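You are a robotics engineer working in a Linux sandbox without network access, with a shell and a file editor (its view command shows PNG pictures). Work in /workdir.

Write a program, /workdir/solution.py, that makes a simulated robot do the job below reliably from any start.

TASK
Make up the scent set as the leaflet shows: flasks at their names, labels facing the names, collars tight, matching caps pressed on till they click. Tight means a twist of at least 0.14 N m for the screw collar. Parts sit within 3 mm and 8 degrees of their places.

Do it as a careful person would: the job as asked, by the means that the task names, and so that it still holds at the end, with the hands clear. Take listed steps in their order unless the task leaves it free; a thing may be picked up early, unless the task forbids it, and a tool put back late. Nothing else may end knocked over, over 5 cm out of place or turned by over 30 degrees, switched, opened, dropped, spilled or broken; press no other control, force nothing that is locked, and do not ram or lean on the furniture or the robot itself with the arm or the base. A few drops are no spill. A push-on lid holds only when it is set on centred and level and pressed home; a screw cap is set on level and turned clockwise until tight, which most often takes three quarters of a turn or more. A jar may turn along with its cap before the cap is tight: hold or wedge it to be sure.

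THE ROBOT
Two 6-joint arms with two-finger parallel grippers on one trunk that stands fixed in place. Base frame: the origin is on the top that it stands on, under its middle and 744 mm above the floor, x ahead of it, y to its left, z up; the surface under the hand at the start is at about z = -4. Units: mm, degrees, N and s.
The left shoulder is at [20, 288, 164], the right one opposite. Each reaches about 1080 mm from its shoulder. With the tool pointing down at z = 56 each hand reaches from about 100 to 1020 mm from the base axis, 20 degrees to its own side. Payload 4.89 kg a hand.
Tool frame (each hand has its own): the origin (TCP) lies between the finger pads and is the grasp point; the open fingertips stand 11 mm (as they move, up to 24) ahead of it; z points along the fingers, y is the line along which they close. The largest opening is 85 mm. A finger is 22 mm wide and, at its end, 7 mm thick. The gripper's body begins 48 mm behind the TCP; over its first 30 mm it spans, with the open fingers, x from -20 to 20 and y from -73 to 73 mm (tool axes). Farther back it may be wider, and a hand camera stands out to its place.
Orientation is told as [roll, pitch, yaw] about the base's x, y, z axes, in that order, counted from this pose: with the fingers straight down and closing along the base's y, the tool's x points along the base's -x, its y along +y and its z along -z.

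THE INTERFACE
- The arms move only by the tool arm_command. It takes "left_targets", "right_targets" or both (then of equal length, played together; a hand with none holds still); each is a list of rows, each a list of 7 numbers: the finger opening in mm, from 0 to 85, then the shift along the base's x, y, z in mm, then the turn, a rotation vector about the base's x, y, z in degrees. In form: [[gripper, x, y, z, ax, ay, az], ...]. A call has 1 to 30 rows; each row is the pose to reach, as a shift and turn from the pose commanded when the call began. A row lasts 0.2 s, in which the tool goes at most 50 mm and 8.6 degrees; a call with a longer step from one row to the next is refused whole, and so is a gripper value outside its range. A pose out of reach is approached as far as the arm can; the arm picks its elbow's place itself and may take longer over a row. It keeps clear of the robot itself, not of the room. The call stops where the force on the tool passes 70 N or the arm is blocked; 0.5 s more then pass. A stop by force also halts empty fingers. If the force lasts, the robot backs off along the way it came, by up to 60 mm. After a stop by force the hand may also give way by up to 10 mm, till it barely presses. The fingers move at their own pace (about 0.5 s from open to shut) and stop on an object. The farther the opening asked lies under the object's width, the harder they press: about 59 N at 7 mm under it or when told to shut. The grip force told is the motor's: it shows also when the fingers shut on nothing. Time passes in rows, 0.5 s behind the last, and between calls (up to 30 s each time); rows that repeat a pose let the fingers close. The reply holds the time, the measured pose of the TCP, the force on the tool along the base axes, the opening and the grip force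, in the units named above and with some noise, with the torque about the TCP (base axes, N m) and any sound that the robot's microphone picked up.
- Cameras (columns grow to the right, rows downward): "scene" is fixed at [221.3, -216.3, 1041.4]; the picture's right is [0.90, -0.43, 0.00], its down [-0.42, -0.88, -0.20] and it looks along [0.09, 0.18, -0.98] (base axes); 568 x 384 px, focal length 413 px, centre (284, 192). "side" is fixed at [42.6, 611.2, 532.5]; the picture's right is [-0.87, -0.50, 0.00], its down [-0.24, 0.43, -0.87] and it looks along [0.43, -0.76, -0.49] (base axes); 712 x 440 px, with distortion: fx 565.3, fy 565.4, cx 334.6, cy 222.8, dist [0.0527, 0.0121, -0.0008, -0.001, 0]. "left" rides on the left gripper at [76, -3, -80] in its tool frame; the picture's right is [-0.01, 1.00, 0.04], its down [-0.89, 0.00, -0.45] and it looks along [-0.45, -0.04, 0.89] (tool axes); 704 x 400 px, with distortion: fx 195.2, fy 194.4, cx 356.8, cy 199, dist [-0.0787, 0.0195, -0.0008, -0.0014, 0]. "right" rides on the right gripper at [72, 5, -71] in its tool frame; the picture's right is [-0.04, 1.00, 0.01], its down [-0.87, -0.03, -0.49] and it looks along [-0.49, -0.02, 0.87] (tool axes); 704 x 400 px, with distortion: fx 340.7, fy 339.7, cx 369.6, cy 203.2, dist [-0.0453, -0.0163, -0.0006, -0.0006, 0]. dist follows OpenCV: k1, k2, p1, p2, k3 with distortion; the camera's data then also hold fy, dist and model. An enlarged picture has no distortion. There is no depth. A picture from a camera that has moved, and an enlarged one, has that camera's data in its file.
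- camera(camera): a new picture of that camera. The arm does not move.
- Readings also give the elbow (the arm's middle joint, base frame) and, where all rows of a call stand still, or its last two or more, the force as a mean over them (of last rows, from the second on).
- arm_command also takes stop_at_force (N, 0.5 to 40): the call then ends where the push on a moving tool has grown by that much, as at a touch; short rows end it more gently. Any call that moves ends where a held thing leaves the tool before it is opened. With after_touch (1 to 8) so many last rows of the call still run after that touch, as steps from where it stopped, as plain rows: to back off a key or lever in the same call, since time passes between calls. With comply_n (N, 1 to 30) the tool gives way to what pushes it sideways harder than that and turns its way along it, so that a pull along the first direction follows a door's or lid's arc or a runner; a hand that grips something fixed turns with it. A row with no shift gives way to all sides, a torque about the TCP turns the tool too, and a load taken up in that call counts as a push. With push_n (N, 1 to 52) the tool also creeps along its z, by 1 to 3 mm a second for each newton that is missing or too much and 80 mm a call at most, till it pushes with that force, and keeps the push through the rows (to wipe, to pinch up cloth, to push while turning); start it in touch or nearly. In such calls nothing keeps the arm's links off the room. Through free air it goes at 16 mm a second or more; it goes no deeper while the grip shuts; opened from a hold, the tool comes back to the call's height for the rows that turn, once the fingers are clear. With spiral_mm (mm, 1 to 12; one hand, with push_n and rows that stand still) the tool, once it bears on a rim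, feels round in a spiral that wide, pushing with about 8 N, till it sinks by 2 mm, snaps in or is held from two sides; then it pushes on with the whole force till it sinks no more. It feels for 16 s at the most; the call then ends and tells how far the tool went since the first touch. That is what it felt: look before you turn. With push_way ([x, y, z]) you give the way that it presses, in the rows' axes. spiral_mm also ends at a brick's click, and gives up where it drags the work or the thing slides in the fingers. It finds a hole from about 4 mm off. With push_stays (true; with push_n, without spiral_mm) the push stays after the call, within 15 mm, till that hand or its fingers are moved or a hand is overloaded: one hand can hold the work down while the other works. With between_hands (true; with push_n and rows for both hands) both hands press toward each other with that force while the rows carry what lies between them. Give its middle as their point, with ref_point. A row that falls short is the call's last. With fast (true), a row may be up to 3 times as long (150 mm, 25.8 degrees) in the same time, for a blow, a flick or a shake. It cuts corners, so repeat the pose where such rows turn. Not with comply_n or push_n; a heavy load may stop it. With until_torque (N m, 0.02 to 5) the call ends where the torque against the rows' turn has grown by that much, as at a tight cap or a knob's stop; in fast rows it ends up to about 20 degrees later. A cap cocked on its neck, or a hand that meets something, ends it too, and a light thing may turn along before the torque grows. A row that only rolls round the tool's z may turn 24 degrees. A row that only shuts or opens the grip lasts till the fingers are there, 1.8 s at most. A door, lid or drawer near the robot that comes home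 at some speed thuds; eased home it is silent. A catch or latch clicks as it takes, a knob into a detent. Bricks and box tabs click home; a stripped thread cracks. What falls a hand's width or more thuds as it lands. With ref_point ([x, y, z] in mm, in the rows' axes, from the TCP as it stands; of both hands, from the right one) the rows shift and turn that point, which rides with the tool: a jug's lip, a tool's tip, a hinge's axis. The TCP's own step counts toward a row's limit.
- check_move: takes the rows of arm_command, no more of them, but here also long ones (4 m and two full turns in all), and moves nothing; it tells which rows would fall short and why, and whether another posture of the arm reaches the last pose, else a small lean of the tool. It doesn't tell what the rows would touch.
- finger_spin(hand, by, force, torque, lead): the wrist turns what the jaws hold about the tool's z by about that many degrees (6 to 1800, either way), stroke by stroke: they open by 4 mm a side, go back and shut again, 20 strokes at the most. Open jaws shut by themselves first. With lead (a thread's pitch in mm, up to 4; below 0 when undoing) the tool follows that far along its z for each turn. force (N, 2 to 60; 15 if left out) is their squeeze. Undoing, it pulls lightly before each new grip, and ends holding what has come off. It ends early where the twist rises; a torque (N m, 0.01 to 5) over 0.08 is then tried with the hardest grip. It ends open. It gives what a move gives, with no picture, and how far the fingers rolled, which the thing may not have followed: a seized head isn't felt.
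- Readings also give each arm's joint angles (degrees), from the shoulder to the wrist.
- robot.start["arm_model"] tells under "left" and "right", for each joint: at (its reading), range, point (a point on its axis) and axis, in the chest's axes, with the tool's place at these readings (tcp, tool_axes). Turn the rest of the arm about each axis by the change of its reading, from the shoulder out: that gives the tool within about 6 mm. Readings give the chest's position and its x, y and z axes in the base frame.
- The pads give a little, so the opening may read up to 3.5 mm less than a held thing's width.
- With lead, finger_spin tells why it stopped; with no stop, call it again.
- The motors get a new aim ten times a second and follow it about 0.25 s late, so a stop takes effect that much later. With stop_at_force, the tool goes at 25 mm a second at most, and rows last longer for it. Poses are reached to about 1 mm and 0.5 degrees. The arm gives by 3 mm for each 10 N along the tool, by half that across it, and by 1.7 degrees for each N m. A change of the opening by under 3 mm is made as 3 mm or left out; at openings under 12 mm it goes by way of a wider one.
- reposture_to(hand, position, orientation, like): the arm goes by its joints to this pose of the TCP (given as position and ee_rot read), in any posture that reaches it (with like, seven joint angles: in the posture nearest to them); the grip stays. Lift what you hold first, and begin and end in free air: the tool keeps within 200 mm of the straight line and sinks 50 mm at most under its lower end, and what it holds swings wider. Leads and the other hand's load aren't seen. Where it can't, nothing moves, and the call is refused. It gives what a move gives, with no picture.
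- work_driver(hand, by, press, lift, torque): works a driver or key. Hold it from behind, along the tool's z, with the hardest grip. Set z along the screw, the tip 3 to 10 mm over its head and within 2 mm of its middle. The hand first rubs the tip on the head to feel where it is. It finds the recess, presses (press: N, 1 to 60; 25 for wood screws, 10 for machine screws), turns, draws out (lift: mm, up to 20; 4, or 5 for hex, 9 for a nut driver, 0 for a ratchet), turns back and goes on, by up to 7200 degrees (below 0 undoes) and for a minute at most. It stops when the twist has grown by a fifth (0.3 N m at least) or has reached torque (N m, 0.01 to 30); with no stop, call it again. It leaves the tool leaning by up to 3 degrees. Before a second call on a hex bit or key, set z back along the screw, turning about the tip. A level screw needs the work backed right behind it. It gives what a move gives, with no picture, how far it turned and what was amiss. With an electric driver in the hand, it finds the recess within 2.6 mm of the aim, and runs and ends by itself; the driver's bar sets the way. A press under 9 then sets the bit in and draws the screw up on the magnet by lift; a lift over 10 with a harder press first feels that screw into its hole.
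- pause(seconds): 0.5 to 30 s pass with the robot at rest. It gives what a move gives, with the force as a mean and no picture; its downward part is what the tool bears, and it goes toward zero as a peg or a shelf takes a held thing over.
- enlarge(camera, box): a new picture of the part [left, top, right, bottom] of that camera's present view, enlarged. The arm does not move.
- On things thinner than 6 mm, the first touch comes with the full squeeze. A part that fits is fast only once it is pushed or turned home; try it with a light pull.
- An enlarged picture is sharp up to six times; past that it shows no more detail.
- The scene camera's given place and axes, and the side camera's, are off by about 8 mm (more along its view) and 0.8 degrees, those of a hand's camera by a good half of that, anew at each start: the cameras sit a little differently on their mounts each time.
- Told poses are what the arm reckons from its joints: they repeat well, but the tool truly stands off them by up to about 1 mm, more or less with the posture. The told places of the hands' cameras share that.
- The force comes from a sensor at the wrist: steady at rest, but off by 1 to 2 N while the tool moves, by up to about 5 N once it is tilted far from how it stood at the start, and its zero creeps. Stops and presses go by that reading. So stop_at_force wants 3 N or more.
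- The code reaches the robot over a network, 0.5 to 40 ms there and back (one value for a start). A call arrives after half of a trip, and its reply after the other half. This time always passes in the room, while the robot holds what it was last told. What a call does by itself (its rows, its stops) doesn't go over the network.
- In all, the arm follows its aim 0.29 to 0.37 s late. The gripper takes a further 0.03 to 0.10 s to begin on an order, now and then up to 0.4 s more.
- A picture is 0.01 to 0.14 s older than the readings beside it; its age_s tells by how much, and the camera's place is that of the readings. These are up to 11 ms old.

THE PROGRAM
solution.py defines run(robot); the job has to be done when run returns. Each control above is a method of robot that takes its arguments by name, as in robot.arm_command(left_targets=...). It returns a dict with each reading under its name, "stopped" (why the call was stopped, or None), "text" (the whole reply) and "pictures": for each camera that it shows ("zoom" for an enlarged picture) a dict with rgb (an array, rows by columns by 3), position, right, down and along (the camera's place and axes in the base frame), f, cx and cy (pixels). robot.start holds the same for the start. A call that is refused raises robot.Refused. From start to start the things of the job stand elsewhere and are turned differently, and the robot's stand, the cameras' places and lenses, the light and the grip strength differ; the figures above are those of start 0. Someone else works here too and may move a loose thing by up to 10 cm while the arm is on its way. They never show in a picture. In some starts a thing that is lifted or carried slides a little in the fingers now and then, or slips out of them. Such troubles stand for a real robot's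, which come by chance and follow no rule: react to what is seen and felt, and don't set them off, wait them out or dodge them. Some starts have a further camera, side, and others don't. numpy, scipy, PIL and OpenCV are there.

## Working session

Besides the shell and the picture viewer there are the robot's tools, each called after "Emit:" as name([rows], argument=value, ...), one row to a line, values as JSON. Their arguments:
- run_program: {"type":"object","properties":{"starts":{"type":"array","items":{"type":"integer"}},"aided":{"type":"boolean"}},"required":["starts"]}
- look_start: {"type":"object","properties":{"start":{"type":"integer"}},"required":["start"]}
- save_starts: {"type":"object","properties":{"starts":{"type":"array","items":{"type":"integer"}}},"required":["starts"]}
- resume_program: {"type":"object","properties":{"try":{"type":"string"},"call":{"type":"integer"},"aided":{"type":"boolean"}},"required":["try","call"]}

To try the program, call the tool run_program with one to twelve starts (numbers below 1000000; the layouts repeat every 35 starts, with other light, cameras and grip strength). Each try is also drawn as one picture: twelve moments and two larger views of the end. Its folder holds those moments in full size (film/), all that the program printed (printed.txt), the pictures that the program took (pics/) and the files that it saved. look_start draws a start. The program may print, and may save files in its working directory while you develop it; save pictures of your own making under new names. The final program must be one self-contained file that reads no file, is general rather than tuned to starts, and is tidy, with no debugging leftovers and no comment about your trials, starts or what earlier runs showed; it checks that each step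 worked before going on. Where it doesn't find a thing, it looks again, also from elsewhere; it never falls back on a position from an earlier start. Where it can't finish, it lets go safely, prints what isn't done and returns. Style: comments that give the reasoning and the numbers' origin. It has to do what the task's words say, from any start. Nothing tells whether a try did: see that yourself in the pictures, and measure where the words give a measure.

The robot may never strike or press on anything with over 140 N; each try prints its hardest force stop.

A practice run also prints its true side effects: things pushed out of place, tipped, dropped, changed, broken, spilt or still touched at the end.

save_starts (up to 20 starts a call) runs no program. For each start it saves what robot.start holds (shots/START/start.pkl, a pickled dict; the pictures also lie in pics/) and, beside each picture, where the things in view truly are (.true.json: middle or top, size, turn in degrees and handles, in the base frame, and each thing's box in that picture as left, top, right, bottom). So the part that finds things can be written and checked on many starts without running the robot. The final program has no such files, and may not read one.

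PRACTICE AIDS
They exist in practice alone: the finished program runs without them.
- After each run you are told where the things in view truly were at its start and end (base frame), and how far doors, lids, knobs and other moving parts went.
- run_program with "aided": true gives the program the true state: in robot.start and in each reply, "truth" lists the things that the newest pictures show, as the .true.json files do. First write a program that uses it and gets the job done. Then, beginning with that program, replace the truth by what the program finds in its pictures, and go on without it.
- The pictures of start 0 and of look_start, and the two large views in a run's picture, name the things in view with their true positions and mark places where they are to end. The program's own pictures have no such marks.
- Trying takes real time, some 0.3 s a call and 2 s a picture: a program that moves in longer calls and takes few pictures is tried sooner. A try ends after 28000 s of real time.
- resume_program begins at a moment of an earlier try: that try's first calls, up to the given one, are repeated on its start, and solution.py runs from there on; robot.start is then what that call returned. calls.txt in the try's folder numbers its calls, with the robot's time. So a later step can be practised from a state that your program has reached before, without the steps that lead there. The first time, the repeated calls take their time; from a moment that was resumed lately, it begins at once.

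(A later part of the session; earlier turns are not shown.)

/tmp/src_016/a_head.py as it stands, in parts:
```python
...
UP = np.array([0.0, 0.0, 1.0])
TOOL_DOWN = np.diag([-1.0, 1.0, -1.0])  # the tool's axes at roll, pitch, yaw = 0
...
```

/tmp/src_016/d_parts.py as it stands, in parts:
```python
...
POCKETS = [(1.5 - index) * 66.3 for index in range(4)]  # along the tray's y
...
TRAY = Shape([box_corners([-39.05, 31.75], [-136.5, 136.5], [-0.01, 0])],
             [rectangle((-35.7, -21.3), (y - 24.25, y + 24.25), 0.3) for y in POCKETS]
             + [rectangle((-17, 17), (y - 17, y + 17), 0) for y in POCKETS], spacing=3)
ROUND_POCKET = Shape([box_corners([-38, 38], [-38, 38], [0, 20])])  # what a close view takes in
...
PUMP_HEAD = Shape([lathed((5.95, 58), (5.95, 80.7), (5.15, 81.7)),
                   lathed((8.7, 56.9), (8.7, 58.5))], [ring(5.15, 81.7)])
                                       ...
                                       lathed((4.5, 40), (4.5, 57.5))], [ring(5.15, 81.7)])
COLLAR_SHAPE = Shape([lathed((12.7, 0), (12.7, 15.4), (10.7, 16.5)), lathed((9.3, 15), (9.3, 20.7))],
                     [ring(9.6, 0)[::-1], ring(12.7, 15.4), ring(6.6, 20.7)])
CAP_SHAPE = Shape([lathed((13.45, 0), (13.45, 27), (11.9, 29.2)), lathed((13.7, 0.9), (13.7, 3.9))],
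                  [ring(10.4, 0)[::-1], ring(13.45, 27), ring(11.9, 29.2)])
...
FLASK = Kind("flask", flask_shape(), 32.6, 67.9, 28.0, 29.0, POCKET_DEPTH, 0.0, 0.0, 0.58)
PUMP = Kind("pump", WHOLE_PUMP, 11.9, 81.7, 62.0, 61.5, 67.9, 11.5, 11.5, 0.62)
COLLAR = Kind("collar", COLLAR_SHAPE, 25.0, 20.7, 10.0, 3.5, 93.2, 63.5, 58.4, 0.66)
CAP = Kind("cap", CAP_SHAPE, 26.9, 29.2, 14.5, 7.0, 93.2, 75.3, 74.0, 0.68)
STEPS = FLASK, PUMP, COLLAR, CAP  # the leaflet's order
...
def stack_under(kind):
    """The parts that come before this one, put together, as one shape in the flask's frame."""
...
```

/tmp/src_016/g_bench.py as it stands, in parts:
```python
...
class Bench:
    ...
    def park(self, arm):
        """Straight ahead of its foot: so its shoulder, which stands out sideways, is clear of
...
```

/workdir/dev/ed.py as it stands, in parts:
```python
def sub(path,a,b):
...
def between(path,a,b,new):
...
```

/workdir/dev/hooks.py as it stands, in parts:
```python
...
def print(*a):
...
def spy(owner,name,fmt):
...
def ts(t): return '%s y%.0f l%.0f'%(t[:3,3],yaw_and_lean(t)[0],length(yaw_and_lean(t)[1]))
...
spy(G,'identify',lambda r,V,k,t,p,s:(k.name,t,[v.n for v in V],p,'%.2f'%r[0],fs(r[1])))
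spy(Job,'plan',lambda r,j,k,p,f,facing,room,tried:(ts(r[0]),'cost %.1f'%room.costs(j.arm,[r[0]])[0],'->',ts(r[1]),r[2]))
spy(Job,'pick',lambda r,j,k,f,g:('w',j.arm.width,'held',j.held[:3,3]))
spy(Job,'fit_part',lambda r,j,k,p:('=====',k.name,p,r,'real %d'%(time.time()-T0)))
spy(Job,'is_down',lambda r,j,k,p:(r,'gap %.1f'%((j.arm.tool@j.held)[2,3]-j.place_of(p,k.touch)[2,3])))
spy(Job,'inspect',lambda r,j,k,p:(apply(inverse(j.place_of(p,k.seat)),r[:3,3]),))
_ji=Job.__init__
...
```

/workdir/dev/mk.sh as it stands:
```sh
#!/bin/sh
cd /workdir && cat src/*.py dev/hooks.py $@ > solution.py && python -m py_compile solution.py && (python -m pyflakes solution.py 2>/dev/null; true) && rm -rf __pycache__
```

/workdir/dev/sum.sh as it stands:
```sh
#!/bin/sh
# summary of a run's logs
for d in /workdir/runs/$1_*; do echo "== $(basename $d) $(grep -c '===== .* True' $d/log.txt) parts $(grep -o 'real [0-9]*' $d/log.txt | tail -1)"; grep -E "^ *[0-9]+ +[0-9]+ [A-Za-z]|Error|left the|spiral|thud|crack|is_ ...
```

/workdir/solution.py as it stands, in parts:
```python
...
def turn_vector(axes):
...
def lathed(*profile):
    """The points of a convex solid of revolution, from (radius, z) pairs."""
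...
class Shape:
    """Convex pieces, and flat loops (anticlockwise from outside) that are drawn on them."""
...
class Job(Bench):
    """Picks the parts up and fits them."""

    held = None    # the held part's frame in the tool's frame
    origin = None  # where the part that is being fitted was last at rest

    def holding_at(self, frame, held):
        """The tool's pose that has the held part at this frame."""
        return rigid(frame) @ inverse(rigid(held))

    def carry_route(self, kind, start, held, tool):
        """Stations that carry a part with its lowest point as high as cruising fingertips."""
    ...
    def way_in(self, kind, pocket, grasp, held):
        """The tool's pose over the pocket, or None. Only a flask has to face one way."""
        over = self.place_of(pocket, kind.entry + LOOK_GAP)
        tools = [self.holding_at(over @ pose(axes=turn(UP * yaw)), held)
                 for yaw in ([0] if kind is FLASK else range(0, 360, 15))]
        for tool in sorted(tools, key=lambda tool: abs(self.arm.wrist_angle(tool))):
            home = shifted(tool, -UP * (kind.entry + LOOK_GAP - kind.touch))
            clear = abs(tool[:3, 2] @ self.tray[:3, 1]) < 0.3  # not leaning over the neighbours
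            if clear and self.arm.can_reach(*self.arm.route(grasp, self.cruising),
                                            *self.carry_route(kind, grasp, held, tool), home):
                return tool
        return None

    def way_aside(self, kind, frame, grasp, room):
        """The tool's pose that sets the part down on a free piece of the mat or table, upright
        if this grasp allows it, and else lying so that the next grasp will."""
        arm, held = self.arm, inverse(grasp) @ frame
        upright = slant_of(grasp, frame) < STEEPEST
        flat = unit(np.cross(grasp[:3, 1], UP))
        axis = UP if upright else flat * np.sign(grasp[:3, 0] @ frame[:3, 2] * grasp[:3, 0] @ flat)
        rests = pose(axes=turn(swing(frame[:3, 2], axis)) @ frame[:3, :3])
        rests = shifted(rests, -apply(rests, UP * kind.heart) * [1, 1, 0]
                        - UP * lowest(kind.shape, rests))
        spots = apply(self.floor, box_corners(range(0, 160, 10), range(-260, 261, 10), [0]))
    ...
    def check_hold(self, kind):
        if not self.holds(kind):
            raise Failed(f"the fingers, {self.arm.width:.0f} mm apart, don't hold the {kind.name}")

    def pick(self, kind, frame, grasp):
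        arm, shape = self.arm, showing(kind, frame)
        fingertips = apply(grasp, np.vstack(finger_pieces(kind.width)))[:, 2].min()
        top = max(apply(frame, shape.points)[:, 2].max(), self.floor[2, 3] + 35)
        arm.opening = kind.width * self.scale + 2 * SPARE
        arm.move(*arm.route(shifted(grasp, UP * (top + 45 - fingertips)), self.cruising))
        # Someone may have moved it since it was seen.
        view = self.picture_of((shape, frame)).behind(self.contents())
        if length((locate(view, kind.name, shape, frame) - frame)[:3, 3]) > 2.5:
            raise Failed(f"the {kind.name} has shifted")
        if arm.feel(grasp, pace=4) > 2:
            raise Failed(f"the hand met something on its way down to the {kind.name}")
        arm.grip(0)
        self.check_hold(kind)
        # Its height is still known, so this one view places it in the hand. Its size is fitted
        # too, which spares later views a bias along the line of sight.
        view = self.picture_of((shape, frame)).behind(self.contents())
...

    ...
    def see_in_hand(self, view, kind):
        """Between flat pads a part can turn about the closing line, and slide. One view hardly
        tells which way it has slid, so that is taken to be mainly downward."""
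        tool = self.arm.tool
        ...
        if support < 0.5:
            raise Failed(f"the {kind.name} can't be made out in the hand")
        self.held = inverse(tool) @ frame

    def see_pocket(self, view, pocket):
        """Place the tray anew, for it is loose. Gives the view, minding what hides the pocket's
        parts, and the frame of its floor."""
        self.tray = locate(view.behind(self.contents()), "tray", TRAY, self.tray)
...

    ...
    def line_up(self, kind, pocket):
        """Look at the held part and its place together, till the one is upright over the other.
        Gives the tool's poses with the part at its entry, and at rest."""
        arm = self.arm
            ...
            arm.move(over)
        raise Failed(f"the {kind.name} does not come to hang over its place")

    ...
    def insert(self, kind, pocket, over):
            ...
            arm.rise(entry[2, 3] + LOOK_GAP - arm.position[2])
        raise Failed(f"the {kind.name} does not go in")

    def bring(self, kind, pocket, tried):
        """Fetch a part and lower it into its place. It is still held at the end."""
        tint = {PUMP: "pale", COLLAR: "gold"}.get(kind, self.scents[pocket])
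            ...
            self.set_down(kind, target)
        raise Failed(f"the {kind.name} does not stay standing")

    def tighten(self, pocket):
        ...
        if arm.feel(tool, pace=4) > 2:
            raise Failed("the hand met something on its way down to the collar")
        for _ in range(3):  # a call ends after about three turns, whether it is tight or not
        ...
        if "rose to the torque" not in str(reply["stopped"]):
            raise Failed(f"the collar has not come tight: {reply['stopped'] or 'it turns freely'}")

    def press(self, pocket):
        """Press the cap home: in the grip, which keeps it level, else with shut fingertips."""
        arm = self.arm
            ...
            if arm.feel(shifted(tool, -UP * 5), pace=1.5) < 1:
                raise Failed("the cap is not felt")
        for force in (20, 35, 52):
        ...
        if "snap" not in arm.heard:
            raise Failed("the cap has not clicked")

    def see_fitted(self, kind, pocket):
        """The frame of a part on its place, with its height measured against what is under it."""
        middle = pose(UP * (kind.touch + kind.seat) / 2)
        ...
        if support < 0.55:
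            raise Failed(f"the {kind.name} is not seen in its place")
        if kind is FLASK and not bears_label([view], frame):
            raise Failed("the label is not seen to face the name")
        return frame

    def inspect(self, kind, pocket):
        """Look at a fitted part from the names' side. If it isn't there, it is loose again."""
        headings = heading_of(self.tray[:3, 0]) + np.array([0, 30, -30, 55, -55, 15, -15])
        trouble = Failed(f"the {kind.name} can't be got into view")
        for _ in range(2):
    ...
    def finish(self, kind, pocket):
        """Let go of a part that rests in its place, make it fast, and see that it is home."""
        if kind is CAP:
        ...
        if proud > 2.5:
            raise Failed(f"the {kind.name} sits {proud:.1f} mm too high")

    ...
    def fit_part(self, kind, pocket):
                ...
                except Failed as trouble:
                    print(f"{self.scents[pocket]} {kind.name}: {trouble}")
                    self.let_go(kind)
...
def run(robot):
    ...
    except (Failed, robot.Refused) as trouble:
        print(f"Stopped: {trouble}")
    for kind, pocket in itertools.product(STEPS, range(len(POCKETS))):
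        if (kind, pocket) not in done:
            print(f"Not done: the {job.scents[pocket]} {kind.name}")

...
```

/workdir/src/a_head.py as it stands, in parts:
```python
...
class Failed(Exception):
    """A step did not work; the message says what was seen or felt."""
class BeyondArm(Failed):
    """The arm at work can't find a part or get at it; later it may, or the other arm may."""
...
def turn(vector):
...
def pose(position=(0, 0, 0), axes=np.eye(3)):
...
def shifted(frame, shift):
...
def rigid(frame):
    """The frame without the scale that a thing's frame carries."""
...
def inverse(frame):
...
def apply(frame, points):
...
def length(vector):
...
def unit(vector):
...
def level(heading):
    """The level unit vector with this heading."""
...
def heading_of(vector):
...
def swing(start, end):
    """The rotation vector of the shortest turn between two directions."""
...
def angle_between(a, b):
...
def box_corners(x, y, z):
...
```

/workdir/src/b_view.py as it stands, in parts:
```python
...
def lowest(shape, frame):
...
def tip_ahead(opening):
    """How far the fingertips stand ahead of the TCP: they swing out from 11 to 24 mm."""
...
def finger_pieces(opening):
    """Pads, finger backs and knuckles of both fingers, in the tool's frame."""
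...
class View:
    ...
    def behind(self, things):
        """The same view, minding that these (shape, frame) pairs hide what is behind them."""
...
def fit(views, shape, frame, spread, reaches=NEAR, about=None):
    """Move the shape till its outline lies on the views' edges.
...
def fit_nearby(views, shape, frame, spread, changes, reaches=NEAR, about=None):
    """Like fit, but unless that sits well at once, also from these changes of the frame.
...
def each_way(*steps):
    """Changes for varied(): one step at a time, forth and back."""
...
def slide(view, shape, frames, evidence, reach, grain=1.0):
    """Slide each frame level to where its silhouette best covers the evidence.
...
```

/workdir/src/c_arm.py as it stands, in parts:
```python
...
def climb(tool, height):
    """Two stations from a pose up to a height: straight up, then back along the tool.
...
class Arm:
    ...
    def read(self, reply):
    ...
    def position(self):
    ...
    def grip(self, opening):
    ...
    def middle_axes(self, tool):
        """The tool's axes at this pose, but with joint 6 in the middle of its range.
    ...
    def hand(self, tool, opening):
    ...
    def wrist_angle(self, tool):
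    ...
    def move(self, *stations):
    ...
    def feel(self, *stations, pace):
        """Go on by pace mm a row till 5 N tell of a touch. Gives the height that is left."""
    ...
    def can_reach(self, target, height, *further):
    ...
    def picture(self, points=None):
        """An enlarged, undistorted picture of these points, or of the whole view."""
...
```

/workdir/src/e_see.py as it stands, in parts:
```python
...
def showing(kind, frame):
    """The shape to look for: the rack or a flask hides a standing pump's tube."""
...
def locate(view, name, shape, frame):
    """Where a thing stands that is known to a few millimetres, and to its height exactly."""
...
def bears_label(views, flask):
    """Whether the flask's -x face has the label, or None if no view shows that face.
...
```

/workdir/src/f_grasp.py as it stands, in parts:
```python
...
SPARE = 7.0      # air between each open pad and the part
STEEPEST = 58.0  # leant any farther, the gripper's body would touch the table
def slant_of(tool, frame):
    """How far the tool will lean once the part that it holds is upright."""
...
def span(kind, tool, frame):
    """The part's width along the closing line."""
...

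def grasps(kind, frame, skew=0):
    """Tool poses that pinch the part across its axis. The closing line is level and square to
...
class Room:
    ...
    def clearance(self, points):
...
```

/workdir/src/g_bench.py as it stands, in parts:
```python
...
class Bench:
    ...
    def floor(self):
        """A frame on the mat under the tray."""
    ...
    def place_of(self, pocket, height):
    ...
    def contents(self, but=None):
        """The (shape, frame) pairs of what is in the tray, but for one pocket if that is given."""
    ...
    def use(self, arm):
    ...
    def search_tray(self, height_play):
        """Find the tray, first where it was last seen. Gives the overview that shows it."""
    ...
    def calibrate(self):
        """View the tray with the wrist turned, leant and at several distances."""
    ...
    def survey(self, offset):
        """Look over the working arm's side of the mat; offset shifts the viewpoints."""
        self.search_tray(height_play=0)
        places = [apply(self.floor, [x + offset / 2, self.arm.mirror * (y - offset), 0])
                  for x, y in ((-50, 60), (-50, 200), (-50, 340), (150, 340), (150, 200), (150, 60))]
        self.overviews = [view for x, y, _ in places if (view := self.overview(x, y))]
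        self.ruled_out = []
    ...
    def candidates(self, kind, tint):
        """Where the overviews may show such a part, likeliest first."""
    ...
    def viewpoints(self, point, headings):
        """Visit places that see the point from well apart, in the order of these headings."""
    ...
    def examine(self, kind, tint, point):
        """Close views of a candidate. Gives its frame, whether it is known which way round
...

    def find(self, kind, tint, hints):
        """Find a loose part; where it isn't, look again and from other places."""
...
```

```bash
cd /workdir && cat > src/h_job.py <<'E'
# ---------------------------------------------------------------- the job

TIGHT = 0.3    # N m: twice the 0.14 asked for, and a third of what the thread bears at least
PITCH = 2.0    # of the collar's thread: it sinks 5 mm in two and a half turns
PRESS = 60.0   # a push fit takes up to 49 N, and the arm stops by itself at 70 N
LOOK_GAP = 32  # from this high, the hand's camera sees past a held part to its place
MISHAPS = 7    # after so many, a part is given up


class Job(Bench):
    """Picks the parts up and fits them."""

    def __init__(self, robot):
        super().__init__(robot)
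        self.held = None  # the held part's frame in the tool's frame
        self.tried = []   # the grasps so far
        self.origins = {}  # by (kind, pocket): the frame at which a part was last at rest
        self.mishaps, self.done = Counter(), []

    def holding_at(self, frame, held):
        """The tool's pose that has the held part at this frame."""
        return rigid(frame) @ inverse(rigid(held))

    def carrying(self, kind, held):
        """The TCP's height at which a held part passes over everything on the table."""
        return self.cruising + max(length(apply(held, kind.shape.points)).max() - tip_ahead(0), 0)

    def way_in(self, kind, pocket, held):
        """The tool's pose over the pocket, or None. Only a flask has to face one way."""
        over = self.place_of(pocket, kind.entry + LOOK_GAP)
        tools = [self.holding_at(over @ pose(axes=turn(UP * yaw)), held)
                 for yaw in ([0] if kind is FLASK else range(0, 360, 15))]
        for tool in sorted(tools, key=lambda tool: abs(self.arm.wrist_angle(tool))):
            home = shifted(tool, -UP * (kind.entry + LOOK_GAP - kind.touch))
            clear = abs(tool[:3, 2] @ self.tray[:3, 1]) < 0.3  # not leaning over the neighbours
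            if clear and self.arm.can_reach(tool, self.carrying(kind, held), home):
                return tool
        return None

    def way_aside(self, kind, frame, grasp, room):
        """The tool's pose that sets the part down on a free piece of the mat or table, upright
        if this grasp allows it, and else lying so that the next grasp will."""
        arm, held = self.arm, inverse(grasp) @ frame
        upright = slant_of(grasp, frame) < STEEPEST
        flat = unit(np.cross(grasp[:3, 1], UP))
        axis = UP if upright else flat * np.sign(grasp[:3, 0] @ frame[:3, 2] * grasp[:3, 0] @ flat)
        rests = pose(axes=turn(swing(frame[:3, 2], axis)) @ frame[:3, :3])
        rests = shifted(rests, -apply(rests, UP * kind.heart) * [1, 1, 0]
                        - UP * lowest(kind.shape, rests))
        next_holds = [inverse(tool) @ rests for tool in grasps(kind, rests)
                      if slant_of(tool, rests) < (5 if upright else 40)]
        spots = apply(self.floor, box_corners(range(0, 160, 10), range(-260, 261, 10), [0]))
        gaps = np.where(length(spots - arm.foot) > 290, room.clearance(spots), -99)
        frames = []
        while len(frames) < 100 and gaps.max() > 28:
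            spot = spots[gaps.argmax()]
            gaps[length(spots - spot) < 45] = -99
            frames += [pose(spot, turn(UP * yaw)) @ rests for yaw in range(0, 360, 20)]
        options = []
        for resting in frames:
            tool, *nexts = (self.holding_at(resting, hold) for hold in (held, *next_holds))
            costs = room.costs(arm, [tool, *nexts], resting)
            options.append((costs[0] + costs[1:].min() + abs(arm.wrist_angle(tool)) / 200,
                            tool, nexts[costs[1:].argmin()]))
        for cost, tool, then in sorted(options, key=lambda option: option[0])[:40]:
            if (cost < 12 and arm.can_reach(then, self.cruising)
                    and arm.can_reach(tool, self.carrying(kind, held))):
                return tool
        return None

    def plan(self, kind, pocket, frame, facing, room, crowding):
        """A grasp, where it takes the part, and whether that is to the pocket. crowding is the
        highest of the room's costs that will do.

        A part that lies, or stands so near the arm's foot that only a leaning hand gets at
        it, is first set down elsewhere. A pump can't stand, and goes in from a leaning hand.
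        """
        tools, options = grasps(kind, frame, skew=0 if kind is PUMP else 18), []
        for tool, cost in zip(tools, room.costs(self.arm, tools, frame)):
            if cost > crowding:
                continue
            slant = slant_of(tool, frame)
            askew = span(kind, tool, frame) > kind.width * self.scale + 1
            direct = facing and not askew and slant < (STEEPEST if kind is PUMP else 6)
            cost += 0 if direct else 8 if slant < STEEPEST else 16
            cost += slant / 20 + abs(self.arm.wrist_angle(tool)) / 200
            cost += 6 * askew + 10 * abs(tool[2, 1])
            cost += 8 * sum(likeness(tool, other) for other in self.tried)
            options.append((cost, tool, direct))
        for _, tool, direct in sorted(options, key=lambda option: option[0]):
            if self.arm.can_reach(tool, self.cruising):
                target = (self.way_in(kind, pocket, inverse(tool) @ frame) if direct
                          else self.way_aside(kind, frame, tool, room))
                if target is not None:
                    return tool, target, direct
        raise BeyondArm(f"the {self.arm.side} hand can't get at the {kind.name}")

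    def picture_of(self, *things):
        points = np.vstack([apply(frame, shape.points) for shape, frame in things])
        return self.arm.picture(np.vstack([points + 8, points - 8]))

    def holds(self, kind):
        """The pads give by up to 3.5 mm, and a part that is held askew is a quarter wider."""
        return kind.width * self.scale - 4 < self.arm.width < kind.width * self.scale * 1.3

    def check_hold(self, kind):
        if not self.holds(kind):
            raise Failed(f"the fingers, {self.arm.width:.0f} mm apart, don't hold the {kind.name}")

    def pick(self, kind, frame, grasp):
        arm, shape = self.arm, showing(kind, frame)
        fingertips = apply(grasp, np.vstack(finger_pieces(kind.width)))[:, 2].min()
        top = max(apply(frame, shape.points)[:, 2].max(), self.floor[2, 3] + 35)
        arm.opening = span(kind, grasp, frame) + 2 * SPARE
        arm.go(grasp, self.cruising, short=max(top + 45 - fingertips, LIFT))
        # Someone may have moved it since it was seen.
        view = self.picture_of((shape, frame)).behind(self.contents())
        if length((locate(view, kind.name, shape, frame) - frame)[:3, 3]) > 2.5:
            raise Failed(f"the {kind.name} has shifted")
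        if arm.feel(shifted(grasp, UP * LIFT), grasp, pace=4) > 2:
            raise Failed(f"the hand met something on its way down to the {kind.name}")
        arm.grip(0)
        self.check_hold(kind)
        # Its height is still known, so this one view places it in the hand.
        view = self.picture_of((shape, frame)).behind(self.contents())
        support, seen = fit([view], shape, frame, [2, 2, 0, 0, 0, 0, 0])
        self.held = inverse(arm.tool) @ (seen if support > 0.5 else frame)

    def release(self):
        """Open just enough, and go up from the part."""
        self.held = None
        self.arm.grip(max(self.arm.opening, self.arm.width + 11 * (self.arm.opening == 0)))
        self.arm.move(*climb(self.arm.aim, self.cruising + 15))

    def set_down(self, kind, pocket, tool):
        self.arm.go(tool, self.carrying(kind, self.held), short=LIFT + 20)
        self.check_hold(kind)
        if self.arm.feel(shifted(tool, UP * LIFT), shifted(tool, UP * 10), pace=5) < 2:
            self.arm.feel(shifted(tool, -UP * 14), pace=1.5)  # the table is 11 mm under the mat
        self.origins[kind, pocket] = self.arm.tool @ self.held
        self.release()

    def see_in_hand(self, view, kind):
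        """Between flat pads a part can turn about the closing line, and slide. One view hardly
        tells which way it has slid, so that is taken to be mainly downward."""
        tool = self.arm.tool
        pads = pose(apply(tool, [0, 0, 15]), turn(UP * heading_of(tool[:3, 1])))
        support, frame = fit_nearby([view], kind.shape, tool @ self.held,
                                    [0.3, 0.15, 4, 4, 0.3, 0, 0], each_way(0, 0, 6, 12), about=pads)
        if support < 0.5:
            raise Failed(f"the {kind.name} can't be made out in the hand")
        self.held = inverse(tool) @ frame

    def see_pocket(self, view, pocket):
        """Place the tray anew, for it is loose. Gives the view, minding what hides the pocket's
        parts, and the frame of its floor."""
        self.tray = locate(view.behind(self.contents()), "tray", TRAY, self.tray)
        return view.behind(self.contents(pocket) + [(TRAY, self.tray)]), self.place_of(pocket, 0)

    def see_work(self, view, kind, pocket):
        """A frame on the pocket's floor, on the axis along which the part has to come down.

        The pocket shows best, but what stands in it has a millimetre of play. Bare glass and a
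        bare pump show less well, so for them the middle between the two is taken.
        """
        view, place = self.see_pocket(view, pocket)
        if kind is FLASK:
            return place
        if kind is COLLAR:
            seen = locate(view, "pump", PUMP_HEAD, place @ pose(UP * PUMP.seat))
        else:
            seen = locate(view, "flask", stack_under(kind), place)
        return shifted(place, (seen - place)[:3, 3] * [1, 1, 0] / (1 if kind is CAP else 2))

    def line_up(self, kind, pocket):
        """Look at the held part and its place together, till the one is upright over the other.
        Gives the tool's pose that has the part at rest there."""
        arm = self.arm
        for _ in range(4):
            self.check_hold(kind)
            view = self.picture_of((kind.shape, arm.tool @ self.held),
                                   (ROUND_POCKET, self.place_of(pocket, 0)))
            self.see_in_hand(view, kind)
            part = arm.tool @ self.held
            work = self.see_work(view.behind([(kind.shape, part)]), kind, pocket)
            axes = work[:3, :3] if kind is FLASK else turn(swing(part[:3, 2], UP)) @ part[:3, :3]
            over, rest = (self.holding_at(pose(apply(work, UP * height), axes), self.held)
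                          for height in (kind.entry + LOOK_GAP, kind.touch))
            if length(over[:3, 3] - arm.position) < 6 and angle_between(part[:3, 2], UP) < 4:
                return rest
            arm.move(over)
        raise Failed(f"the {kind.name} does not come to hang over its place")

    def insert(self, kind, pocket, over):
        """Lower the held part into its place. Where it lands on a rim, try again a little aside:
        the tries lie like a sunflower's seeds, which cover a disc evenly."""
        arm = self.arm
        arm.go(over, self.carrying(kind, self.held))
        gap = depth = (kind.entry - kind.touch) * self.scale
        entered = 8  # no rim is lower than this, but for the neck's under a collar or a cap
        for attempt in range(10):
            aside = level(137.5 * attempt) * np.sqrt(attempt) / 2
            if gap > entered:
                rest = self.line_up(kind, pocket)
                arm.move(shifted(rest, aside + UP * (depth + 8)))
            else:  # lifted any farther, it might take the flask along
                arm.move(shifted(arm.aim, UP * 2), shifted(rest, aside + UP * (gap + 2)))
            gap = arm.feel(shifted(rest, aside - UP * 3), pace=1.5) - 3
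            self.check_hold(kind)
            if gap < (2.5 if kind in (COLLAR, CAP) else entered):
                return
            if gap > entered:
                arm.move(shifted(arm.aim, UP * (depth + LOOK_GAP - gap)))
        if gap > entered:
            raise Failed(f"the {kind.name} does not go in")

    def bring(self, kind, pocket, crowding):
        """Fetch a part and lower it into its place. It is still held at the end."""
        tint = {PUMP: "pale", COLLAR: "gold"}.get(kind, self.scents[pocket])
        for _ in range(4):
            frame, facing, room = self.find(kind, tint, self.origins.get((kind, pocket)))
            self.origins[kind, pocket] = frame
            grasp, target, direct = self.plan(kind, pocket, frame, facing, room, crowding)
            self.tried.append(grasp)
            self.pick(kind, frame, grasp)
            if direct:
                return self.insert(kind, pocket, target)
            self.set_down(kind, pocket, target)
        raise Failed(f"the {kind.name} does not stay standing")

    def straight_down(self, fingertips, opening):
        """The tool's pose with its fingertips at this point, and its wrist free to turn."""
        tool = pose(fingertips + UP * tip_ahead(opening), TOOL_DOWN)
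        return pose(tool[:3, 3], self.arm.middle_axes(tool))

    def tighten(self, pocket):
        """Take the collar anew, on the neck's axis, spin it down and give it its last twist.

        The square pocket keeps the flask from turning along. The light tray holds the thread's
        friction (0.03 N m) by itself, and the last twist while it is pressed down.
        """
        arm = self.arm
        # Fingertips 6 mm up the collar stay off the flask's shoulder, which would pass for tight.
        tool = self.straight_down(apply(self.inspect(COLLAR, pocket), UP * 6), COLLAR.width)
        arm.opening = opening = COLLAR.width + 2 * SPARE
        arm.go(tool, self.cruising, short=40)
        if arm.feel(tool, pace=4) > 2:
            raise Failed("the hand met something on its way down to the collar")
        for _ in range(5):  # a spin ends after about three turns, whether it is down or not
            spin = arm.read(arm.robot.finger_spin(hand=arm.side, by=1400, force=10, torque=0.06,
                                                  lead=PITCH))
            arm.aim = arm.tool
            if not spin["stopped"]:
                continue
            arm.move(pose(arm.position, tool[:3, :3]))
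            arm.grip(0)
            self.check_hold(COLLAR)
            arm.play([arm.aim] * 5, push_n=20)
            clockwise = [arm.aim @ pose(axes=turn(UP * angle)) for angle in range(2, 61, 2)]
            twist = arm.play(clockwise, push_n=20, until_torque=TIGHT)
            arm.grip(opening)
            if "torque grew" in str(twist["stopped"]):
                return self.release()
        raise Failed("the collar has not come tight")

    def press(self, pocket):
        """Press the cap home: in the grip, which keeps it level, else with shut fingertips."""
        arm = self.arm
        if self.held is None:
            tool = self.straight_down(apply(self.inspect(CAP, pocket), UP * CAP.top), 0)
            arm.opening = 0
            arm.go(tool, self.cruising + 20, short=12)
            if arm.feel(shifted(tool, -UP * 5), pace=1.5) < 1:
                raise Failed("the cap is not felt")
        slipped = arm.position[2] - 6
        for _ in range(15):
            if "snap" in arm.heard or arm.force[2] > PRESS or arm.position[2] < slipped:
                break
            # The arm gives by 0.3 mm a newton along the tool, and by half that across it.
            # Following the sideways force keeps the cap from binding.
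            down = min(0.3 * (PRESS + 3 - arm.force[2]), 3)
            arm.play([shifted(arm.aim, [*arm.force[:2] * 0.15, -down])] * 2)
        arm.play([arm.tool])  # ease off before the fingers open
        self.release()
        if "snap" not in arm.heard:
            raise Failed("the cap has not clicked")

    def see_fitted(self, kind, pocket):
        """The frame of a part on its place, with its height measured against what is under it."""
        middle = pose(UP * (kind.touch + kind.seat) / 2)
        place = self.place_of(pocket, 0)
        view = self.picture_of((ROUND_POCKET, place), (kind.shape, place @ middle))
        view, base = self.see_pocket(view, pocket)
        if kind is not FLASK:
            below = view.behind([(kind.shape, base @ middle)])
            base = locate(below, "flask", stack_under(kind), base)
        play, height = 1.5 * (kind in (FLASK, PUMP)), 3 * (kind is not FLASK)
        support, frame = fit_nearby([view], showing(kind, base), base @ middle,
                                    [play, play, height, 0, 0, play, 0],
                                    each_way(0, 0, height) + each_way(0, 0, 2.5 * height))
        if support < 0.55:
            raise Failed(f"the {kind.name} is not seen in its place")
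        if kind is FLASK and not bears_label([view], frame):
            raise Failed("the label is not seen to face the name")
        return frame

    def inspect(self, kind, pocket):
        """Look at a fitted part from the names' side. If it isn't there, it is loose again."""
        headings = heading_of(self.tray[:3, 0]) + np.array([0, 30, -30, 55, -55, 15, -15])
        trouble = Failed(f"the {kind.name} can't be got into view")
        for _ in range(2):
            middle = self.place_of(pocket, 55)[:3, 3]
            for _ in itertools.islice(self.viewpoints(middle, headings), 2):
                try:
                    return self.see_fitted(kind, pocket)
                except Failed as seen:
                    trouble = seen
            self.search_tray(height_play=0)
        self.fitted.remove((kind, pocket))
        self.origins[kind, pocket] = self.place_of(pocket, kind.touch)
        raise trouble

    def finish(self, kind, pocket):
        """Let go of a part that rests in its place, make it fast, and see that it is home."""
        if kind is CAP:
            self.press(pocket)
        elif self.held is not None:
            self.release()
        if kind is COLLAR:
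            self.tighten(pocket)
        proud = self.inspect(kind, pocket)[2, 3] - self.place_of(pocket, kind.seat)[2, 3]
        if proud > 2.5:
            raise Failed(f"the {kind.name} sits {proud:.1f} mm too high")

    def let_go(self, kind, pocket):
        """After a mishap: put back what is still held, and take the hand away."""
        with contextlib.suppress(Failed):
            if self.held is not None and self.holds(kind):
                self.set_down(kind, pocket, self.holding_at(self.origins[kind, pocket], self.held))
        with contextlib.suppress(Failed):
            self.release()
            self.arm.park()

    def fit_part(self, kind, pocket, arm, crowding):
        """Go on with one part till it is done, is given up, or is beyond this arm."""
        part, arm.heard = (kind, pocket), ""
        while part not in self.done and self.mishaps[part] < MISHAPS:
            try:
                self.use(arm)
                if part not in self.fitted:
                    self.bring(kind, pocket, crowding)
                    self.fitted.append(part)
                self.finish(kind, pocket)
                self.done.append(part)
            except (Failed, arm.robot.Refused) as trouble:
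                print(f"{self.scents[pocket]} {kind.name}: {trouble}")
                self.let_go(kind, pocket)
                if isinstance(trouble, BeyondArm):
                    return
                self.mishaps[part] += 1
                self.overviews = []

    def do_step(self, kind, pockets):
        """One step of the leaflet. Gives the pockets at which it is done.

        Flasks and pumps are laid out to the left of the tray, collars and caps to its right.
        A part that is hard to get at waits till the others are out of its way; then the far
        arm has a try, and only then does a hand feel its way into a tight place.
        """
        near, far = (self.left, self.right)[::1 if kind in (FLASK, PUMP) else -1]
        for arm, crowding in ((near, 14), (near, 14), (far, 14), (near, 60), (far, 60)):
            self.overviews = []
            for pocket in pockets:
                self.fit_part(kind, pocket, arm, crowding)
        return [pocket for pocket in pockets if (kind, pocket) in self.done]


def run(robot):
    job = Job(robot)
    try:
        for arm in (job.left, job.right):
            arm.park()
        for arm in (job.right, job.left):
            job.use(arm)
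            job.calibrate()
        pockets = range(len(POCKETS))
        for kind in STEPS:  # nothing is built on a part that has failed
            pockets = job.do_step(kind, pockets)
        job.arm.park()
    except (Failed, robot.Refused) as trouble:
        print(f"Stopped: {trouble}")
    for kind, pocket in itertools.product(STEPS, range(len(POCKETS))):
        if (kind, pocket) not in job.done:
            print(f"Not done: the {job.scents[pocket]} {kind.name}")
E
cat > /tmp/edit2.py <<'E'
exec(open('/workdir/dev/ed.py').read())
between('src/g_bench.py','    def find',None,'''    def find(self, kind, tint, last_seen):
        """Find a loose part; where it isn't, look again and from other places."""
        stale = bool(self.overviews)
        if not stale:
            self.survey(0)
        hints = [] if last_seen is None else [apply(last_seen, UP * kind.heart)]
        for offset, count in ((None, 2), (0 if stale else None, 5), (90, 7)):
            if offset is not None:
                self.survey(offset)
            for point in hints + self.candidates(kind, tint)[:count]:
                self.ruled_out.append(point)
                if found := self.examine(kind, tint, point):
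                    return found
            hints = []
        raise BeyondArm(f"the {self.arm.side} arm finds no {kind.name}")


''')
between('src/g_bench.py','    def find',None,'''    def leads(self, kind, tint, last_seen):
        """Places to look for a part; where they run out, look again and from elsewhere."""
        looks = [(0, 5), (90, 7)]  # a survey's offset, and how many of its candidates count
        for offset, count in [(None, 2)] * bool(self.overviews) + looks:
            if offset is not None:
                self.survey(offset)
            if last_seen is not None:
                yield apply(last_seen, UP * kind.heart)
                last_seen = None
            yield from self.candidates(kind, tint)[:count]

    def find(self, kind, tint, last_seen):
        for point in self.leads(kind, tint, last_seen):
            self.ruled_out.append(point)
            if found := self.examine(kind, tint, point):
                return found
        raise BeyondArm(f"the {self.arm.side} arm finds no {kind.name}")


''')
sub('dev/hooks.py',"lambda r,j,k,p,f,facing,room,tried:(ts(r[0]),'cost %.1f'%room.costs(j.arm,[r[0]])[0],","lambda r,j,k,p,f,facing,room,tried:(ts(r[0]),'cost %.1f'%room.costs(j.arm,[r[0]],f)[0],'span %.0f'%span(k,r[0],f),")
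sub('dev/hooks.py',"spy(Job,'fit_part',lambda r,j,k,p:('=====',k.name,p,r,'real %d'%(time.time()-T0)))","spy(Job,'finish',lambda r,j,k,p:('=====',k.name,p,True,'real %d'%(time.time()-T0)))")
between('dev/hooks.py',"spy(Job,'is_down'","spy(Job,'inspect'","""def _feel(r,a,*s,**k):
    fr=sys._getframe(2)
    if fr.f_code.co_name=='insert':
        L=fr.f_locals;return (L['kind'].name,'try',L['attempt'],'gap %.1f'%(r-3),'MISS' if r-3>2.5 else '')
spy(Arm,'feel',_feel)
def _play(r,a,steps,**k):
    if sys._getframe(2).f_code.co_name=='press': return (a.position,a.force)
spy(Arm,'play',_play)
""")
sub('dev/sum.sh','is_down False','MISS')
E
python /tmp/edit2.py; dev/mk.sh; awk 'length>100{print FILENAME": "FNR}' src/*.py; cat dev/off.py dev/reid.py
```

```text
src/d_parts.py: 26
src/g_bench.py: 112
"""offline loader: exec the source, rebuild views from a run"""
import glob,pickle,sys,os,types,numpy as np,cv2
sys.path.insert(0,'/workdir/dev')
from mont import mont
from tr import truth
for f in sorted(glob.glob('/workdir/src/*.py')): exec(compile(open(f).read(),f,'exec'),globals())
np.set_printoptions(suppress=True,precision=2,linewidth=200)
def rundir(n): return '/workdir/runs/%03d_start%d'%n if isinstance(n,tuple) else glob.glob('/workdir/runs/%03d_*'%n)[0]
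def load(n,want=lambda d:True,share=False):
    D=rundir(n);Z=sorted(glob.glob(D+'/pics/*_zoom.png'),key=lambda f:int(os.path.basename(f).split('_')[0]));out=[];arms={}
    for i,f in enumerate(sorted(glob.glob(D+'/v???.pkl'))):
        d=pickle.load(open(f,'rb'));d['n']=i
        if not want(d):continue
        d['pic']['rgb']=cv2.imread(f[:-3]+'png' if os.path.exists(f[:-3]+'png') else Z[i])[...,::-1]
        a=Arm.__new__(Arm);a.table_saturation=.3;a.__dict__.update(d['arm']);a.white=np.float32(a.white);a.mirror=1 if a.side=='left' else -1;a.foot=np.array([60,420.*a.mirror,0])
        v=View(d['pic'],a);v.tag=d['tag'];v.truth=d['truth'];v.n=i;v.raw=d['pic']['rgb'];v.d=d
        if share:v.arm=arms.setdefault(a.side,a)
        out.append(v)
    return out
def draw(v,shape=None,frame=None,crop=None,txt='',im=None):
    im=(v.raw[...,::-1] if im is None else im).copy()
    if shape is not None:
        p,_=shape.outline(apply(inverse(frame),v.eye));P=apply(frame,p);u=v.project(P[v.sees(P)]) if len(P) else np.zeros((0,2))
        if crop:
            a=v.project(apply(frame,shape.points));c=(a.min(0)+a.max(0))/2;k=crop/(np.ptp(a,axis=0).max()*1.25)
            im=cv2.warpAffine(im,np.array([[k,0,crop/2-c[0]*k],[0,k,crop/2-c[1]*k]]),(crop,crop),flags=cv2.INTER_CUBIC);u=(u-c)*k+crop/2
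        for x in u:cv2.circle(im,tuple((x*16).round().astype(int).tolist()),10,(255,255,0),-1,cv2.LINE_AA,4)
    im=im[::-1,::-1].copy();cv2.putText(im,str(txt),(2,12),0,.42,(0,255,255),1)
    return im
def fs(f): return 'None' if f is None else '%s h%.1f t%.1f'%(f[:3,3].round(1),heading_of(f[:3,0]),angle_between(f[:3,2],UP))
NAMES={'rose flask':(FLASK,'rose'),'violet flask':(FLASK,'violet'),'lime flask':(FLASK,'lime'),'amber flask':(FLASK,'amber'),'spray pump':(PUMP,'pale'),'screw collar':(COLLAR,'gold'),'pink flask cap':(CAP,'rose'),'purple flask cap':(CAP,'violet'),'green flask cap':(CAP,'lime'),'orange flask cap':(CAP,'amber')}
def set_table(V):
    for side in('left','right'):
        W=[v for v in V if v.arm.side==side and v.tag=='wide']
        t=np.median(np.concatenate([v.hsv[1][tinted(v,'table')>.5] for v in W]))
        for v in V:
            if v.arm.side==side:v.arm.table_saturation=float(t)
KIND={k.name:k for k in STEPS}
def place(d,p,h=0): return d['tray']@pose([0,POCKETS[p],h-POCKET_DEPTH])
def cont(d,but=None): return [(KIND[k].shape,place(d,p,KIND[k].seat)) for k,p in d['fitted'] if (k,p)!=but]
def multi(v,things,crop=380,txt=''):
    im=v.raw[...,::-1].copy()
    a=np.vstack([v.project(apply(f,s.points)) for s,f in things]);c=(a.min(0)+a.max(0))/2;k=crop/(np.ptp(a,axis=0).max()*1.15)
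    im=cv2.warpAffine(im,np.array([[k,0,crop/2-c[0]*k],[0,k,crop/2-c[1]*k]]),(crop,crop),flags=cv2.INTER_CUBIC)
    for i,(s,f) in enumerate(things):
        w=v.behind([t for j,t in enumerate(things) if j!=i]+[(TRAY,v.d['tray'])])
        p,_=s.outline(apply(inverse(f),v.eye));P=apply(f,p);u=(v.project(P[w.sees(P)])-c)*k+crop/2
        for x in u:cv2.circle(im,tuple((x*16).round().astype(int).tolist()),12,[(255,255,0),(0,255,0),(0,0,255),(255,0,255)][i%4],-1,cv2.LINE_AA,4)
    im=im[::-1,::-1].copy();cv2.putText(im,'%d %s'%(v.n,txt),(2,12),0,.42,(0,255,255),1);return im
"""re-run identify on a run's logged view sets: reid.py run start [min_view max_view]"""
exec(open('/workdir/dev/off.py').read())
import re,time
run,s=int(sys.argv[1]),int(sys.argv[2]);lo,hi=(int(a) for a in sys.argv[3:5]) if len(sys.argv)>3 else (0,9999)
K={k.name:k for k in STEPS};ims=[]
for l in open(rundir((run,s))+'/log.txt'):
    m=re.search(r'identify (\w+) (\w+) (\[.*?\]) \[(.*?)\] (\S+)',l)
    if not m:continue
    ns=eval(m[3]);P=np.array(m[4].split(),float)
    if not lo<=ns[0]<=hi:continue
    W=load((run,s),lambda d:d['n'] in ns);d=W[0].d;t=time.time()
    W=[v.behind([(K[k].shape,d['tray']@pose([0,POCKETS[p],K[k].seat-POCKET_DEPTH])) for k,p in d['fitted']]) for v in W]
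    sc,f=identify(W,K[m[1]],m[2],P,d['tray']@pose(-UP*25))
    print(m[1],m[2],ns,m[5],'-> %.2f'%sc,fs(f),'%.1fs'%(time.time()-t))
    ims+=[draw(v,K[m[1]].shape,f if f is not None else pose(P),220,'%d %.2f'%(v.n,sc)) for v in W]
mont(ims,'dev/m1.png',8)
```

```bash
cd /workdir && cat > /tmp/edit3.py <<'E'
exec(open('/workdir/dev/ed.py').read())
sub('src/h_job.py','''        self.arm.grip(max(self.arm.opening, self.arm.width + 11 * (self.arm.opening == 0)))
''','''        if self.arm.opening == 0:
            self.arm.grip(self.arm.width + 11)
''')
sub('src/f_grasp.py','def grasps(','''def likeness(tool, other):
    """2 for nearly the same grasp, 1 where only the fingertips come to the same places, else 0."""
    if length((tool - other)[:3, 3]) > 20 or abs(tool[:3, 1] @ other[:3, 1]) < 0.85:
        return 0
    return 2 if length(turn_vector(tool[:3, :3] @ other[:3, :3].T)) < 25 else 1


def grasps(''')
sub('src/d_parts.py','''COLLAR_SHAPE = Shape([lathed((12.7, 0), (12.7, 15.4), (10.7, 16.5)), lathed((9.3, 15), (9.3, 20.7))],
''','''COLLAR_SHAPE = Shape([lathed((12.7, 0), (12.7, 15.4), (10.7, 16.5)),
                      lathed((9.3, 15), (9.3, 20.7))],
''')
sub('src/g_bench.py','''        places = [apply(self.floor, [x + offset / 2, self.arm.mirror * (y - offset), 0])
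                  for x, y in ((-50, 60), (-50, 200), (-50, 340), (150, 340), (150, 200), (150, 60))]
''','''        tour = (-50, 60), (-50, 200), (-50, 340), (150, 340), (150, 200), (150, 60)
        places = [apply(self.floor, [x + offset / 2, self.arm.mirror * (y - offset), 0])
                  for x, y in tour]
''')
E
python /tmp/edit3.py; sed 's/  */ /g' runs/017_*/log.txt | cut -c1-200 | head -30; tail -22 runs/017_*/solution.py
```

```text
 0 1 [('screw collar', [257.0, 74.0, 93.0], 95.0)]
 639 2 > {'hand': 'right', 'by': 1400, 'force': 20, 'lead': 2.0} [258.5, 74.2, 106.9] F [0.1, 0.4, 0.3] w 37.5 {'fingers rolled': 1050.0, 'strokes': 7}
 639 2 clock: 639.8
left_position: [510.1, 300.3, 289.8]
left_ee_rot: [0.2, 0.1, -0.2]
left_force: [-0.3, -1.2, -0.5]
left_mean force: [-0.43, -1.21, -0.55]
left_ft_torque: [0.14, -0.05, 0.01]
left_gripper_width: 84.8
left_finger_force: 0.2
left_joint angles: [-1.7, -5.6, 0.0, 103.6, 97.9, 90.2, -1.8]
left_elbow: [19.0, 412.0, 586.9]
right_position: [258.5, 74.2, 106.9]
right_ee_rot: [-0.3, 0.1, -96.3]
r
 639 2 rot [-0.3, 0.1, -96.3] T [-0.06, 0.02, -0.01] F [0.1, 0.4, 0.3] w 37.5
 680 3 > {'hand': 'right', 'by': 1400, 'force': 20, 'lead': 2.0} [257.3, 74.8, 106.1] F [-0.2, 0.1, 0.3] w 37.3 {'stopped': 'it turns too hard, or the strokes slip, at about 0.52 N m', 'fingers rolled
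 680 3 clock: 680.2
left_position: [510.0, 300.2, 289.8]
left_ee_rot: [0.2, 0.1, -0.2]
left_force: [-0.3, -1.1, -0.8]
left_mean force: [-0.34, -1.08, -0.58]
left_ft_torque: [0.12, -0.04, 0.01]
left_gripper_width: 84.8
left_finger_force: 0.2
left_joint angles: [-1.7, -5.6, 0.0, 103.6, 97.9, 90.2, -1.8]
left_elbow: [19.0, 412.0, 586.9]
right_position: [257.3, 74.8, 106.1]
right_ee_rot: [-0.3, 0.3, -173.3]

    try:_run(Spy(robot));verdict(robot)
    except Exception: print(traceback.format_exc())
def _run(robot):
    np.set_printoptions(precision=3)
    def tr():
        T=robot.camera(camera='scene')['truth'];T=T['things'] if isinstance(T,dict) else T
        print([(t['name'],t['centre'],t['yaw']) for t in T if 'marble' in t['name'] or t['name']=='screw collar' and t['centre'][2]>60])
    def show(r): print('    rot',r['right_ee_rot'],'T',r['right_ft_torque'],'F',r['right_force'],'w',r['right_gripper_width'])
    tr()
    for i in range(3):
        r=robot.finger_spin(hand='right',by=1400,force=20,lead=2.0);print(r['text'][:400]);show(r)
        if r['stopped']:break
    tr()
    for tq in (.2,.2,.3,.45,.6,.9):
        r=robot.arm_command(right_targets=[[38,0,0,0,0,0,20],[38,0,0,0,0,0,30]]);show(r)
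        r=robot.arm_command(right_targets=[[0,0,0,0,0,0,0]]);show(r)
        r=robot.arm_command(right_targets=[[0,0,0,0,0,0,0]]*5,push_n=15);show(r)
        r=robot.arm_command(right_targets=[[0,0,0,0,0,0,-2.*i] for i in range(1,31)],push_n=15,until_torque=tq);show(r)
        r=robot.pause(seconds=1);show(r)
        r=robot.arm_command(right_targets=[[38,0,0,0,0,0,0]]);show(r)
        tr()
def verdict(r):pass
```

```bash
cd /workdir && (python dev/reid.py 16 0 | grep -E "cap|collar|flask" | cut -c1-60 > /tmp/r0.txt &  python dev/reid.py 16 22 | grep -E "cap|collar|flask" | cut -c1-60 > /tmp/r1.txt; wait); paste /tmp/r0.txt /tmp/r1.txt
```

```text
flask rose [21, 23] 0.87 -> 0.87 [338.5 208.9   7. ] h39.7 t	flask rose [21, 23] 0.77 -> 0.79 [298.5 333.8   1.9] h58.6 t
flask violet [29, 31] 0.82 -> 0.83 [276.5  58.2   6.9] h68.8	flask violet [29, 31] 0.78 -> 0.76 [220.7 276.9   1.8] h52.9
flask violet [29, 31, 33] 0.82 -> 0.82 [276.5  58.1   6.8] h	flask violet [35, 37] 0.82 -> 0.81 [384.1  73.6   2.1] h72.0
flask lime [39, 41] 0.81 -> 0.79 [357.4  56.4   6.9] h33.3 t	flask lime [43, 45] 0.79 -> 0.77 [332.6 181.6   2.1] h40.4 t
flask lime [39, 41, 43] 0.79 -> 0.77 [357.5  56.5   6.9] h33	flask amber [51, 53] 0.80 -> 0.80 [172.5 321.5  -8.5] h19.4 
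flask amber [49, 51] 0.78 -> 0.77 [183.9 139.4  -3.8] h11.0 	flask amber [51, 53, 55] 0.71 -> 0.70 [173.3 321.6  -8.3] h1
collar gold [107, 109] 0.85 -> 0.93 [ 423.3 -474.1    6.6] h	flask amber [51, 53, 55, 57] 0.72 -> 0.71 [172.6 321.5  -8.3
collar gold [116, 118] 0.87 -> 0.95 [ 261.5 -384.2    6.4] h	flask amber [61, 63] 0.85 -> 0.84 [409.9  -2.4   2.4] h90.6 
collar gold [122, 124] 0.84 -> 0.91 [ 394.3 -168.5    6.3] h	collar gold [116, 118] 0.56 -> 0.54 [ 275.4 -305.8   13.4] h
collar gold [131, 133] 0.88 -> 0.96 [ 331.5 -322.5    6. ] h	collar gold [116, 118, 120] 0.49 -> 0.51 [ 273.5 -305.2   13
collar gold [140, 142] 0.86 -> 0.92 [ 263.1 -321.     6.1] h	collar gold [122, 124] 0.86 -> 0.93 [ 345.  -189.5    1.4] h
collar gold [146, 148] 0.90 -> 0.95 [ 350.4 -337.9    6. ] h	collar gold [127, 129] 0.00 -> 0.00 None 0.2s
cap rose [162, 164] 0.91 -> 0.90 [ 437.9 -333.2    6.2] h-1.	collar gold [138, 140] 0.56 -> 0.55 [ 275.2 -305.8   13.1] h
cap rose [183, 185] 0.91 -> 0.88 [ 441.4 -333.     6.4] h-1.	collar gold [138, 140, 142] 0.51 -> 0.56 [ 274.9 -305.7   13
cap rose [203, 205] 0.90 -> 0.88 [ 442.7 -331.3    6.1] h-1.	collar gold [144, 146] 0.89 -> 0.93 [ 279.2 -195.1    1.6] h
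cap violet [218, 220] 0.90 -> 0.89 [ 410.8 -385.4    6.1] h-	collar gold [153, 155] 0.48 -> 0.45 [ 293.4 -212.6   23. ] h
cap lime [226, 228] 0.86 -> 0.90 [ 351.3 -426.2    6.3] h-1.	collar gold [164, 166] 0.54 -> 0.56 [ 274.9 -305.6   13.5] h
cap amber [234, 236] 0.86 -> 0.91 [ 474.  -200.8    6. ] h-1	collar gold [164, 166, 168] 0.52 -> 0.55 [ 275.  -305.7   13
	collar gold [170, 172] 0.72 -> 0.65 [ 230.4 -284.3   -3.3] h
	collar gold [176, 178] 0.87 -> 0.91 [ 389.3 -259.     1.8] h
	collar gold [183, 185] 0.85 -> 0.91 [ 389.  -258.6    1.7] h
	collar gold [190, 192] 0.87 -> 0.91 [ 388.9 -258.2    1.5] h
	collar gold [197, 199] 0.89 -> 0.96 [ 390.  -257.6    2.2] h
	collar gold [203, 205] 0.91 -> 0.96 [ 334.5 -263.6    2.5] h
	collar gold [210, 212] 0.92 -> 0.96 [ 335.  -263.7    2.2] h
	collar gold [217, 219] 0.91 -> 0.95 [ 334.9 -262.6    2.7] h
	collar gold [224, 226] 0.91 -> 0.96 [ 335.6 -262.7    1.7] h
	collar gold [231, 233] 0.91 -> 0.96 [ 336.1 -262.2    2.3] h
	collar gold [245, 247] 0.39 -> 0.35 [430.4 120.3  19.6] h173
	collar gold [249, 251] 0.44 -> 0.42 [414.7 311.6  14.1] h7.1
	collar gold [253, 255] 0.92 -> 0.96 [ 452.1 -163.5    2. ] h
	collar gold [269, 271] 0.55 -> 0.56 [ 273.5 -305.4   14.1] h
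	collar gold [269, 271, 273] 0.50 -> 0.52 [ 273.7 -305.3   14
	collar gold [275, 277] 0.88 -> 0.95 [ 409.1 -178.4    1.6] h
	collar gold [284, 286] 0.77 -> 0.87 [ 390.8 -181.    64.6] h
	collar gold [291, 293] 0.00 -> 0.00 None 0.2s
	collar gold [302, 304] 0.56 -> 0.56 [ 275.2 -305.9   12.5] h
	collar gold [302, 304, 306] 0.50 -> 0.49 [ 273.6 -305.3   13
	collar gold [308, 310] 0.90 -> 0.95 [ 335.2 -262.7    1.9] h
	collar gold [315, 317] 0.88 -> 0.92 [ 336.7 -262.1    1.8] h
	collar gold [322, 324] 0.88 -> 0.92 [ 336.9 -262.2    1.7] h
	collar gold [329, 331] 0.91 -> 0.95 [ 338.9 -260.4    2.3] h
	collar gold [336, 338] 0.91 -> 0.96 [ 338.8 -260.1    2.3] h
	collar gold [343, 345] 0.91 -> 0.96 [ 339.  -260.2    2. ] h
	collar gold [350, 352] 0.90 -> 0.96 [ 338.9 -260.2    2.3] h
	collar gold [357, 359] 0.91 -> 0.96 [ 339.2 -260.1    2. ] h
	collar gold [371, 373] 0.38 -> 0.36 [430.9 120.4  20.6] h174
	collar gold [375, 377] 0.44 -> 0.43 [415.1 312.4  12.8] h5.1
	collar gold [379, 381] 0.42 -> 0.46 [ 274.5 -304.4   15.6] h
	collar gold [383, 385] 0.00 -> 0.00 None 7.1s
	collar gold [387, 389] 0.34 -> 0.33 [482.2 429.6  32.9] h-96
	collar gold [398, 400] 0.42 -> 0.39 [436.2 124.9  27.6] h-99
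	collar gold [402, 404] 0.41 -> 0.40 [414.6 315.9  26.9] h-11
	collar gold [406, 408] 0.45 -> 0.45 [ 275.1 -304.5   14.7] h
	collar gold [410, 412] 0.00 -> 0.00 None 0.2s
	collar gold [414, 416] 0.90 -> 0.96 [ 339.7 -260.1    1.7] h
	cap violet [430, 432] 0.88 -> 0.92 [374.1 -76.7   1.4] h4.7 
	cap amber [438, 440] 0.86 -> 0.88 [ 274.  -304.9    1.7] h4.
	cap amber [444, 446] 0.90 -> 0.92 [373.1  90.6   1.7] h4.7 t
```

```bash
cd /workdir && python dev/reid.py 16 22 168 172 && dev/mk.sh
```

```text
collar gold [170, 172] 0.72 -> 0.65 [ 230.4 -284.3   -3.3] h4.8 t4.9 7.4s
```

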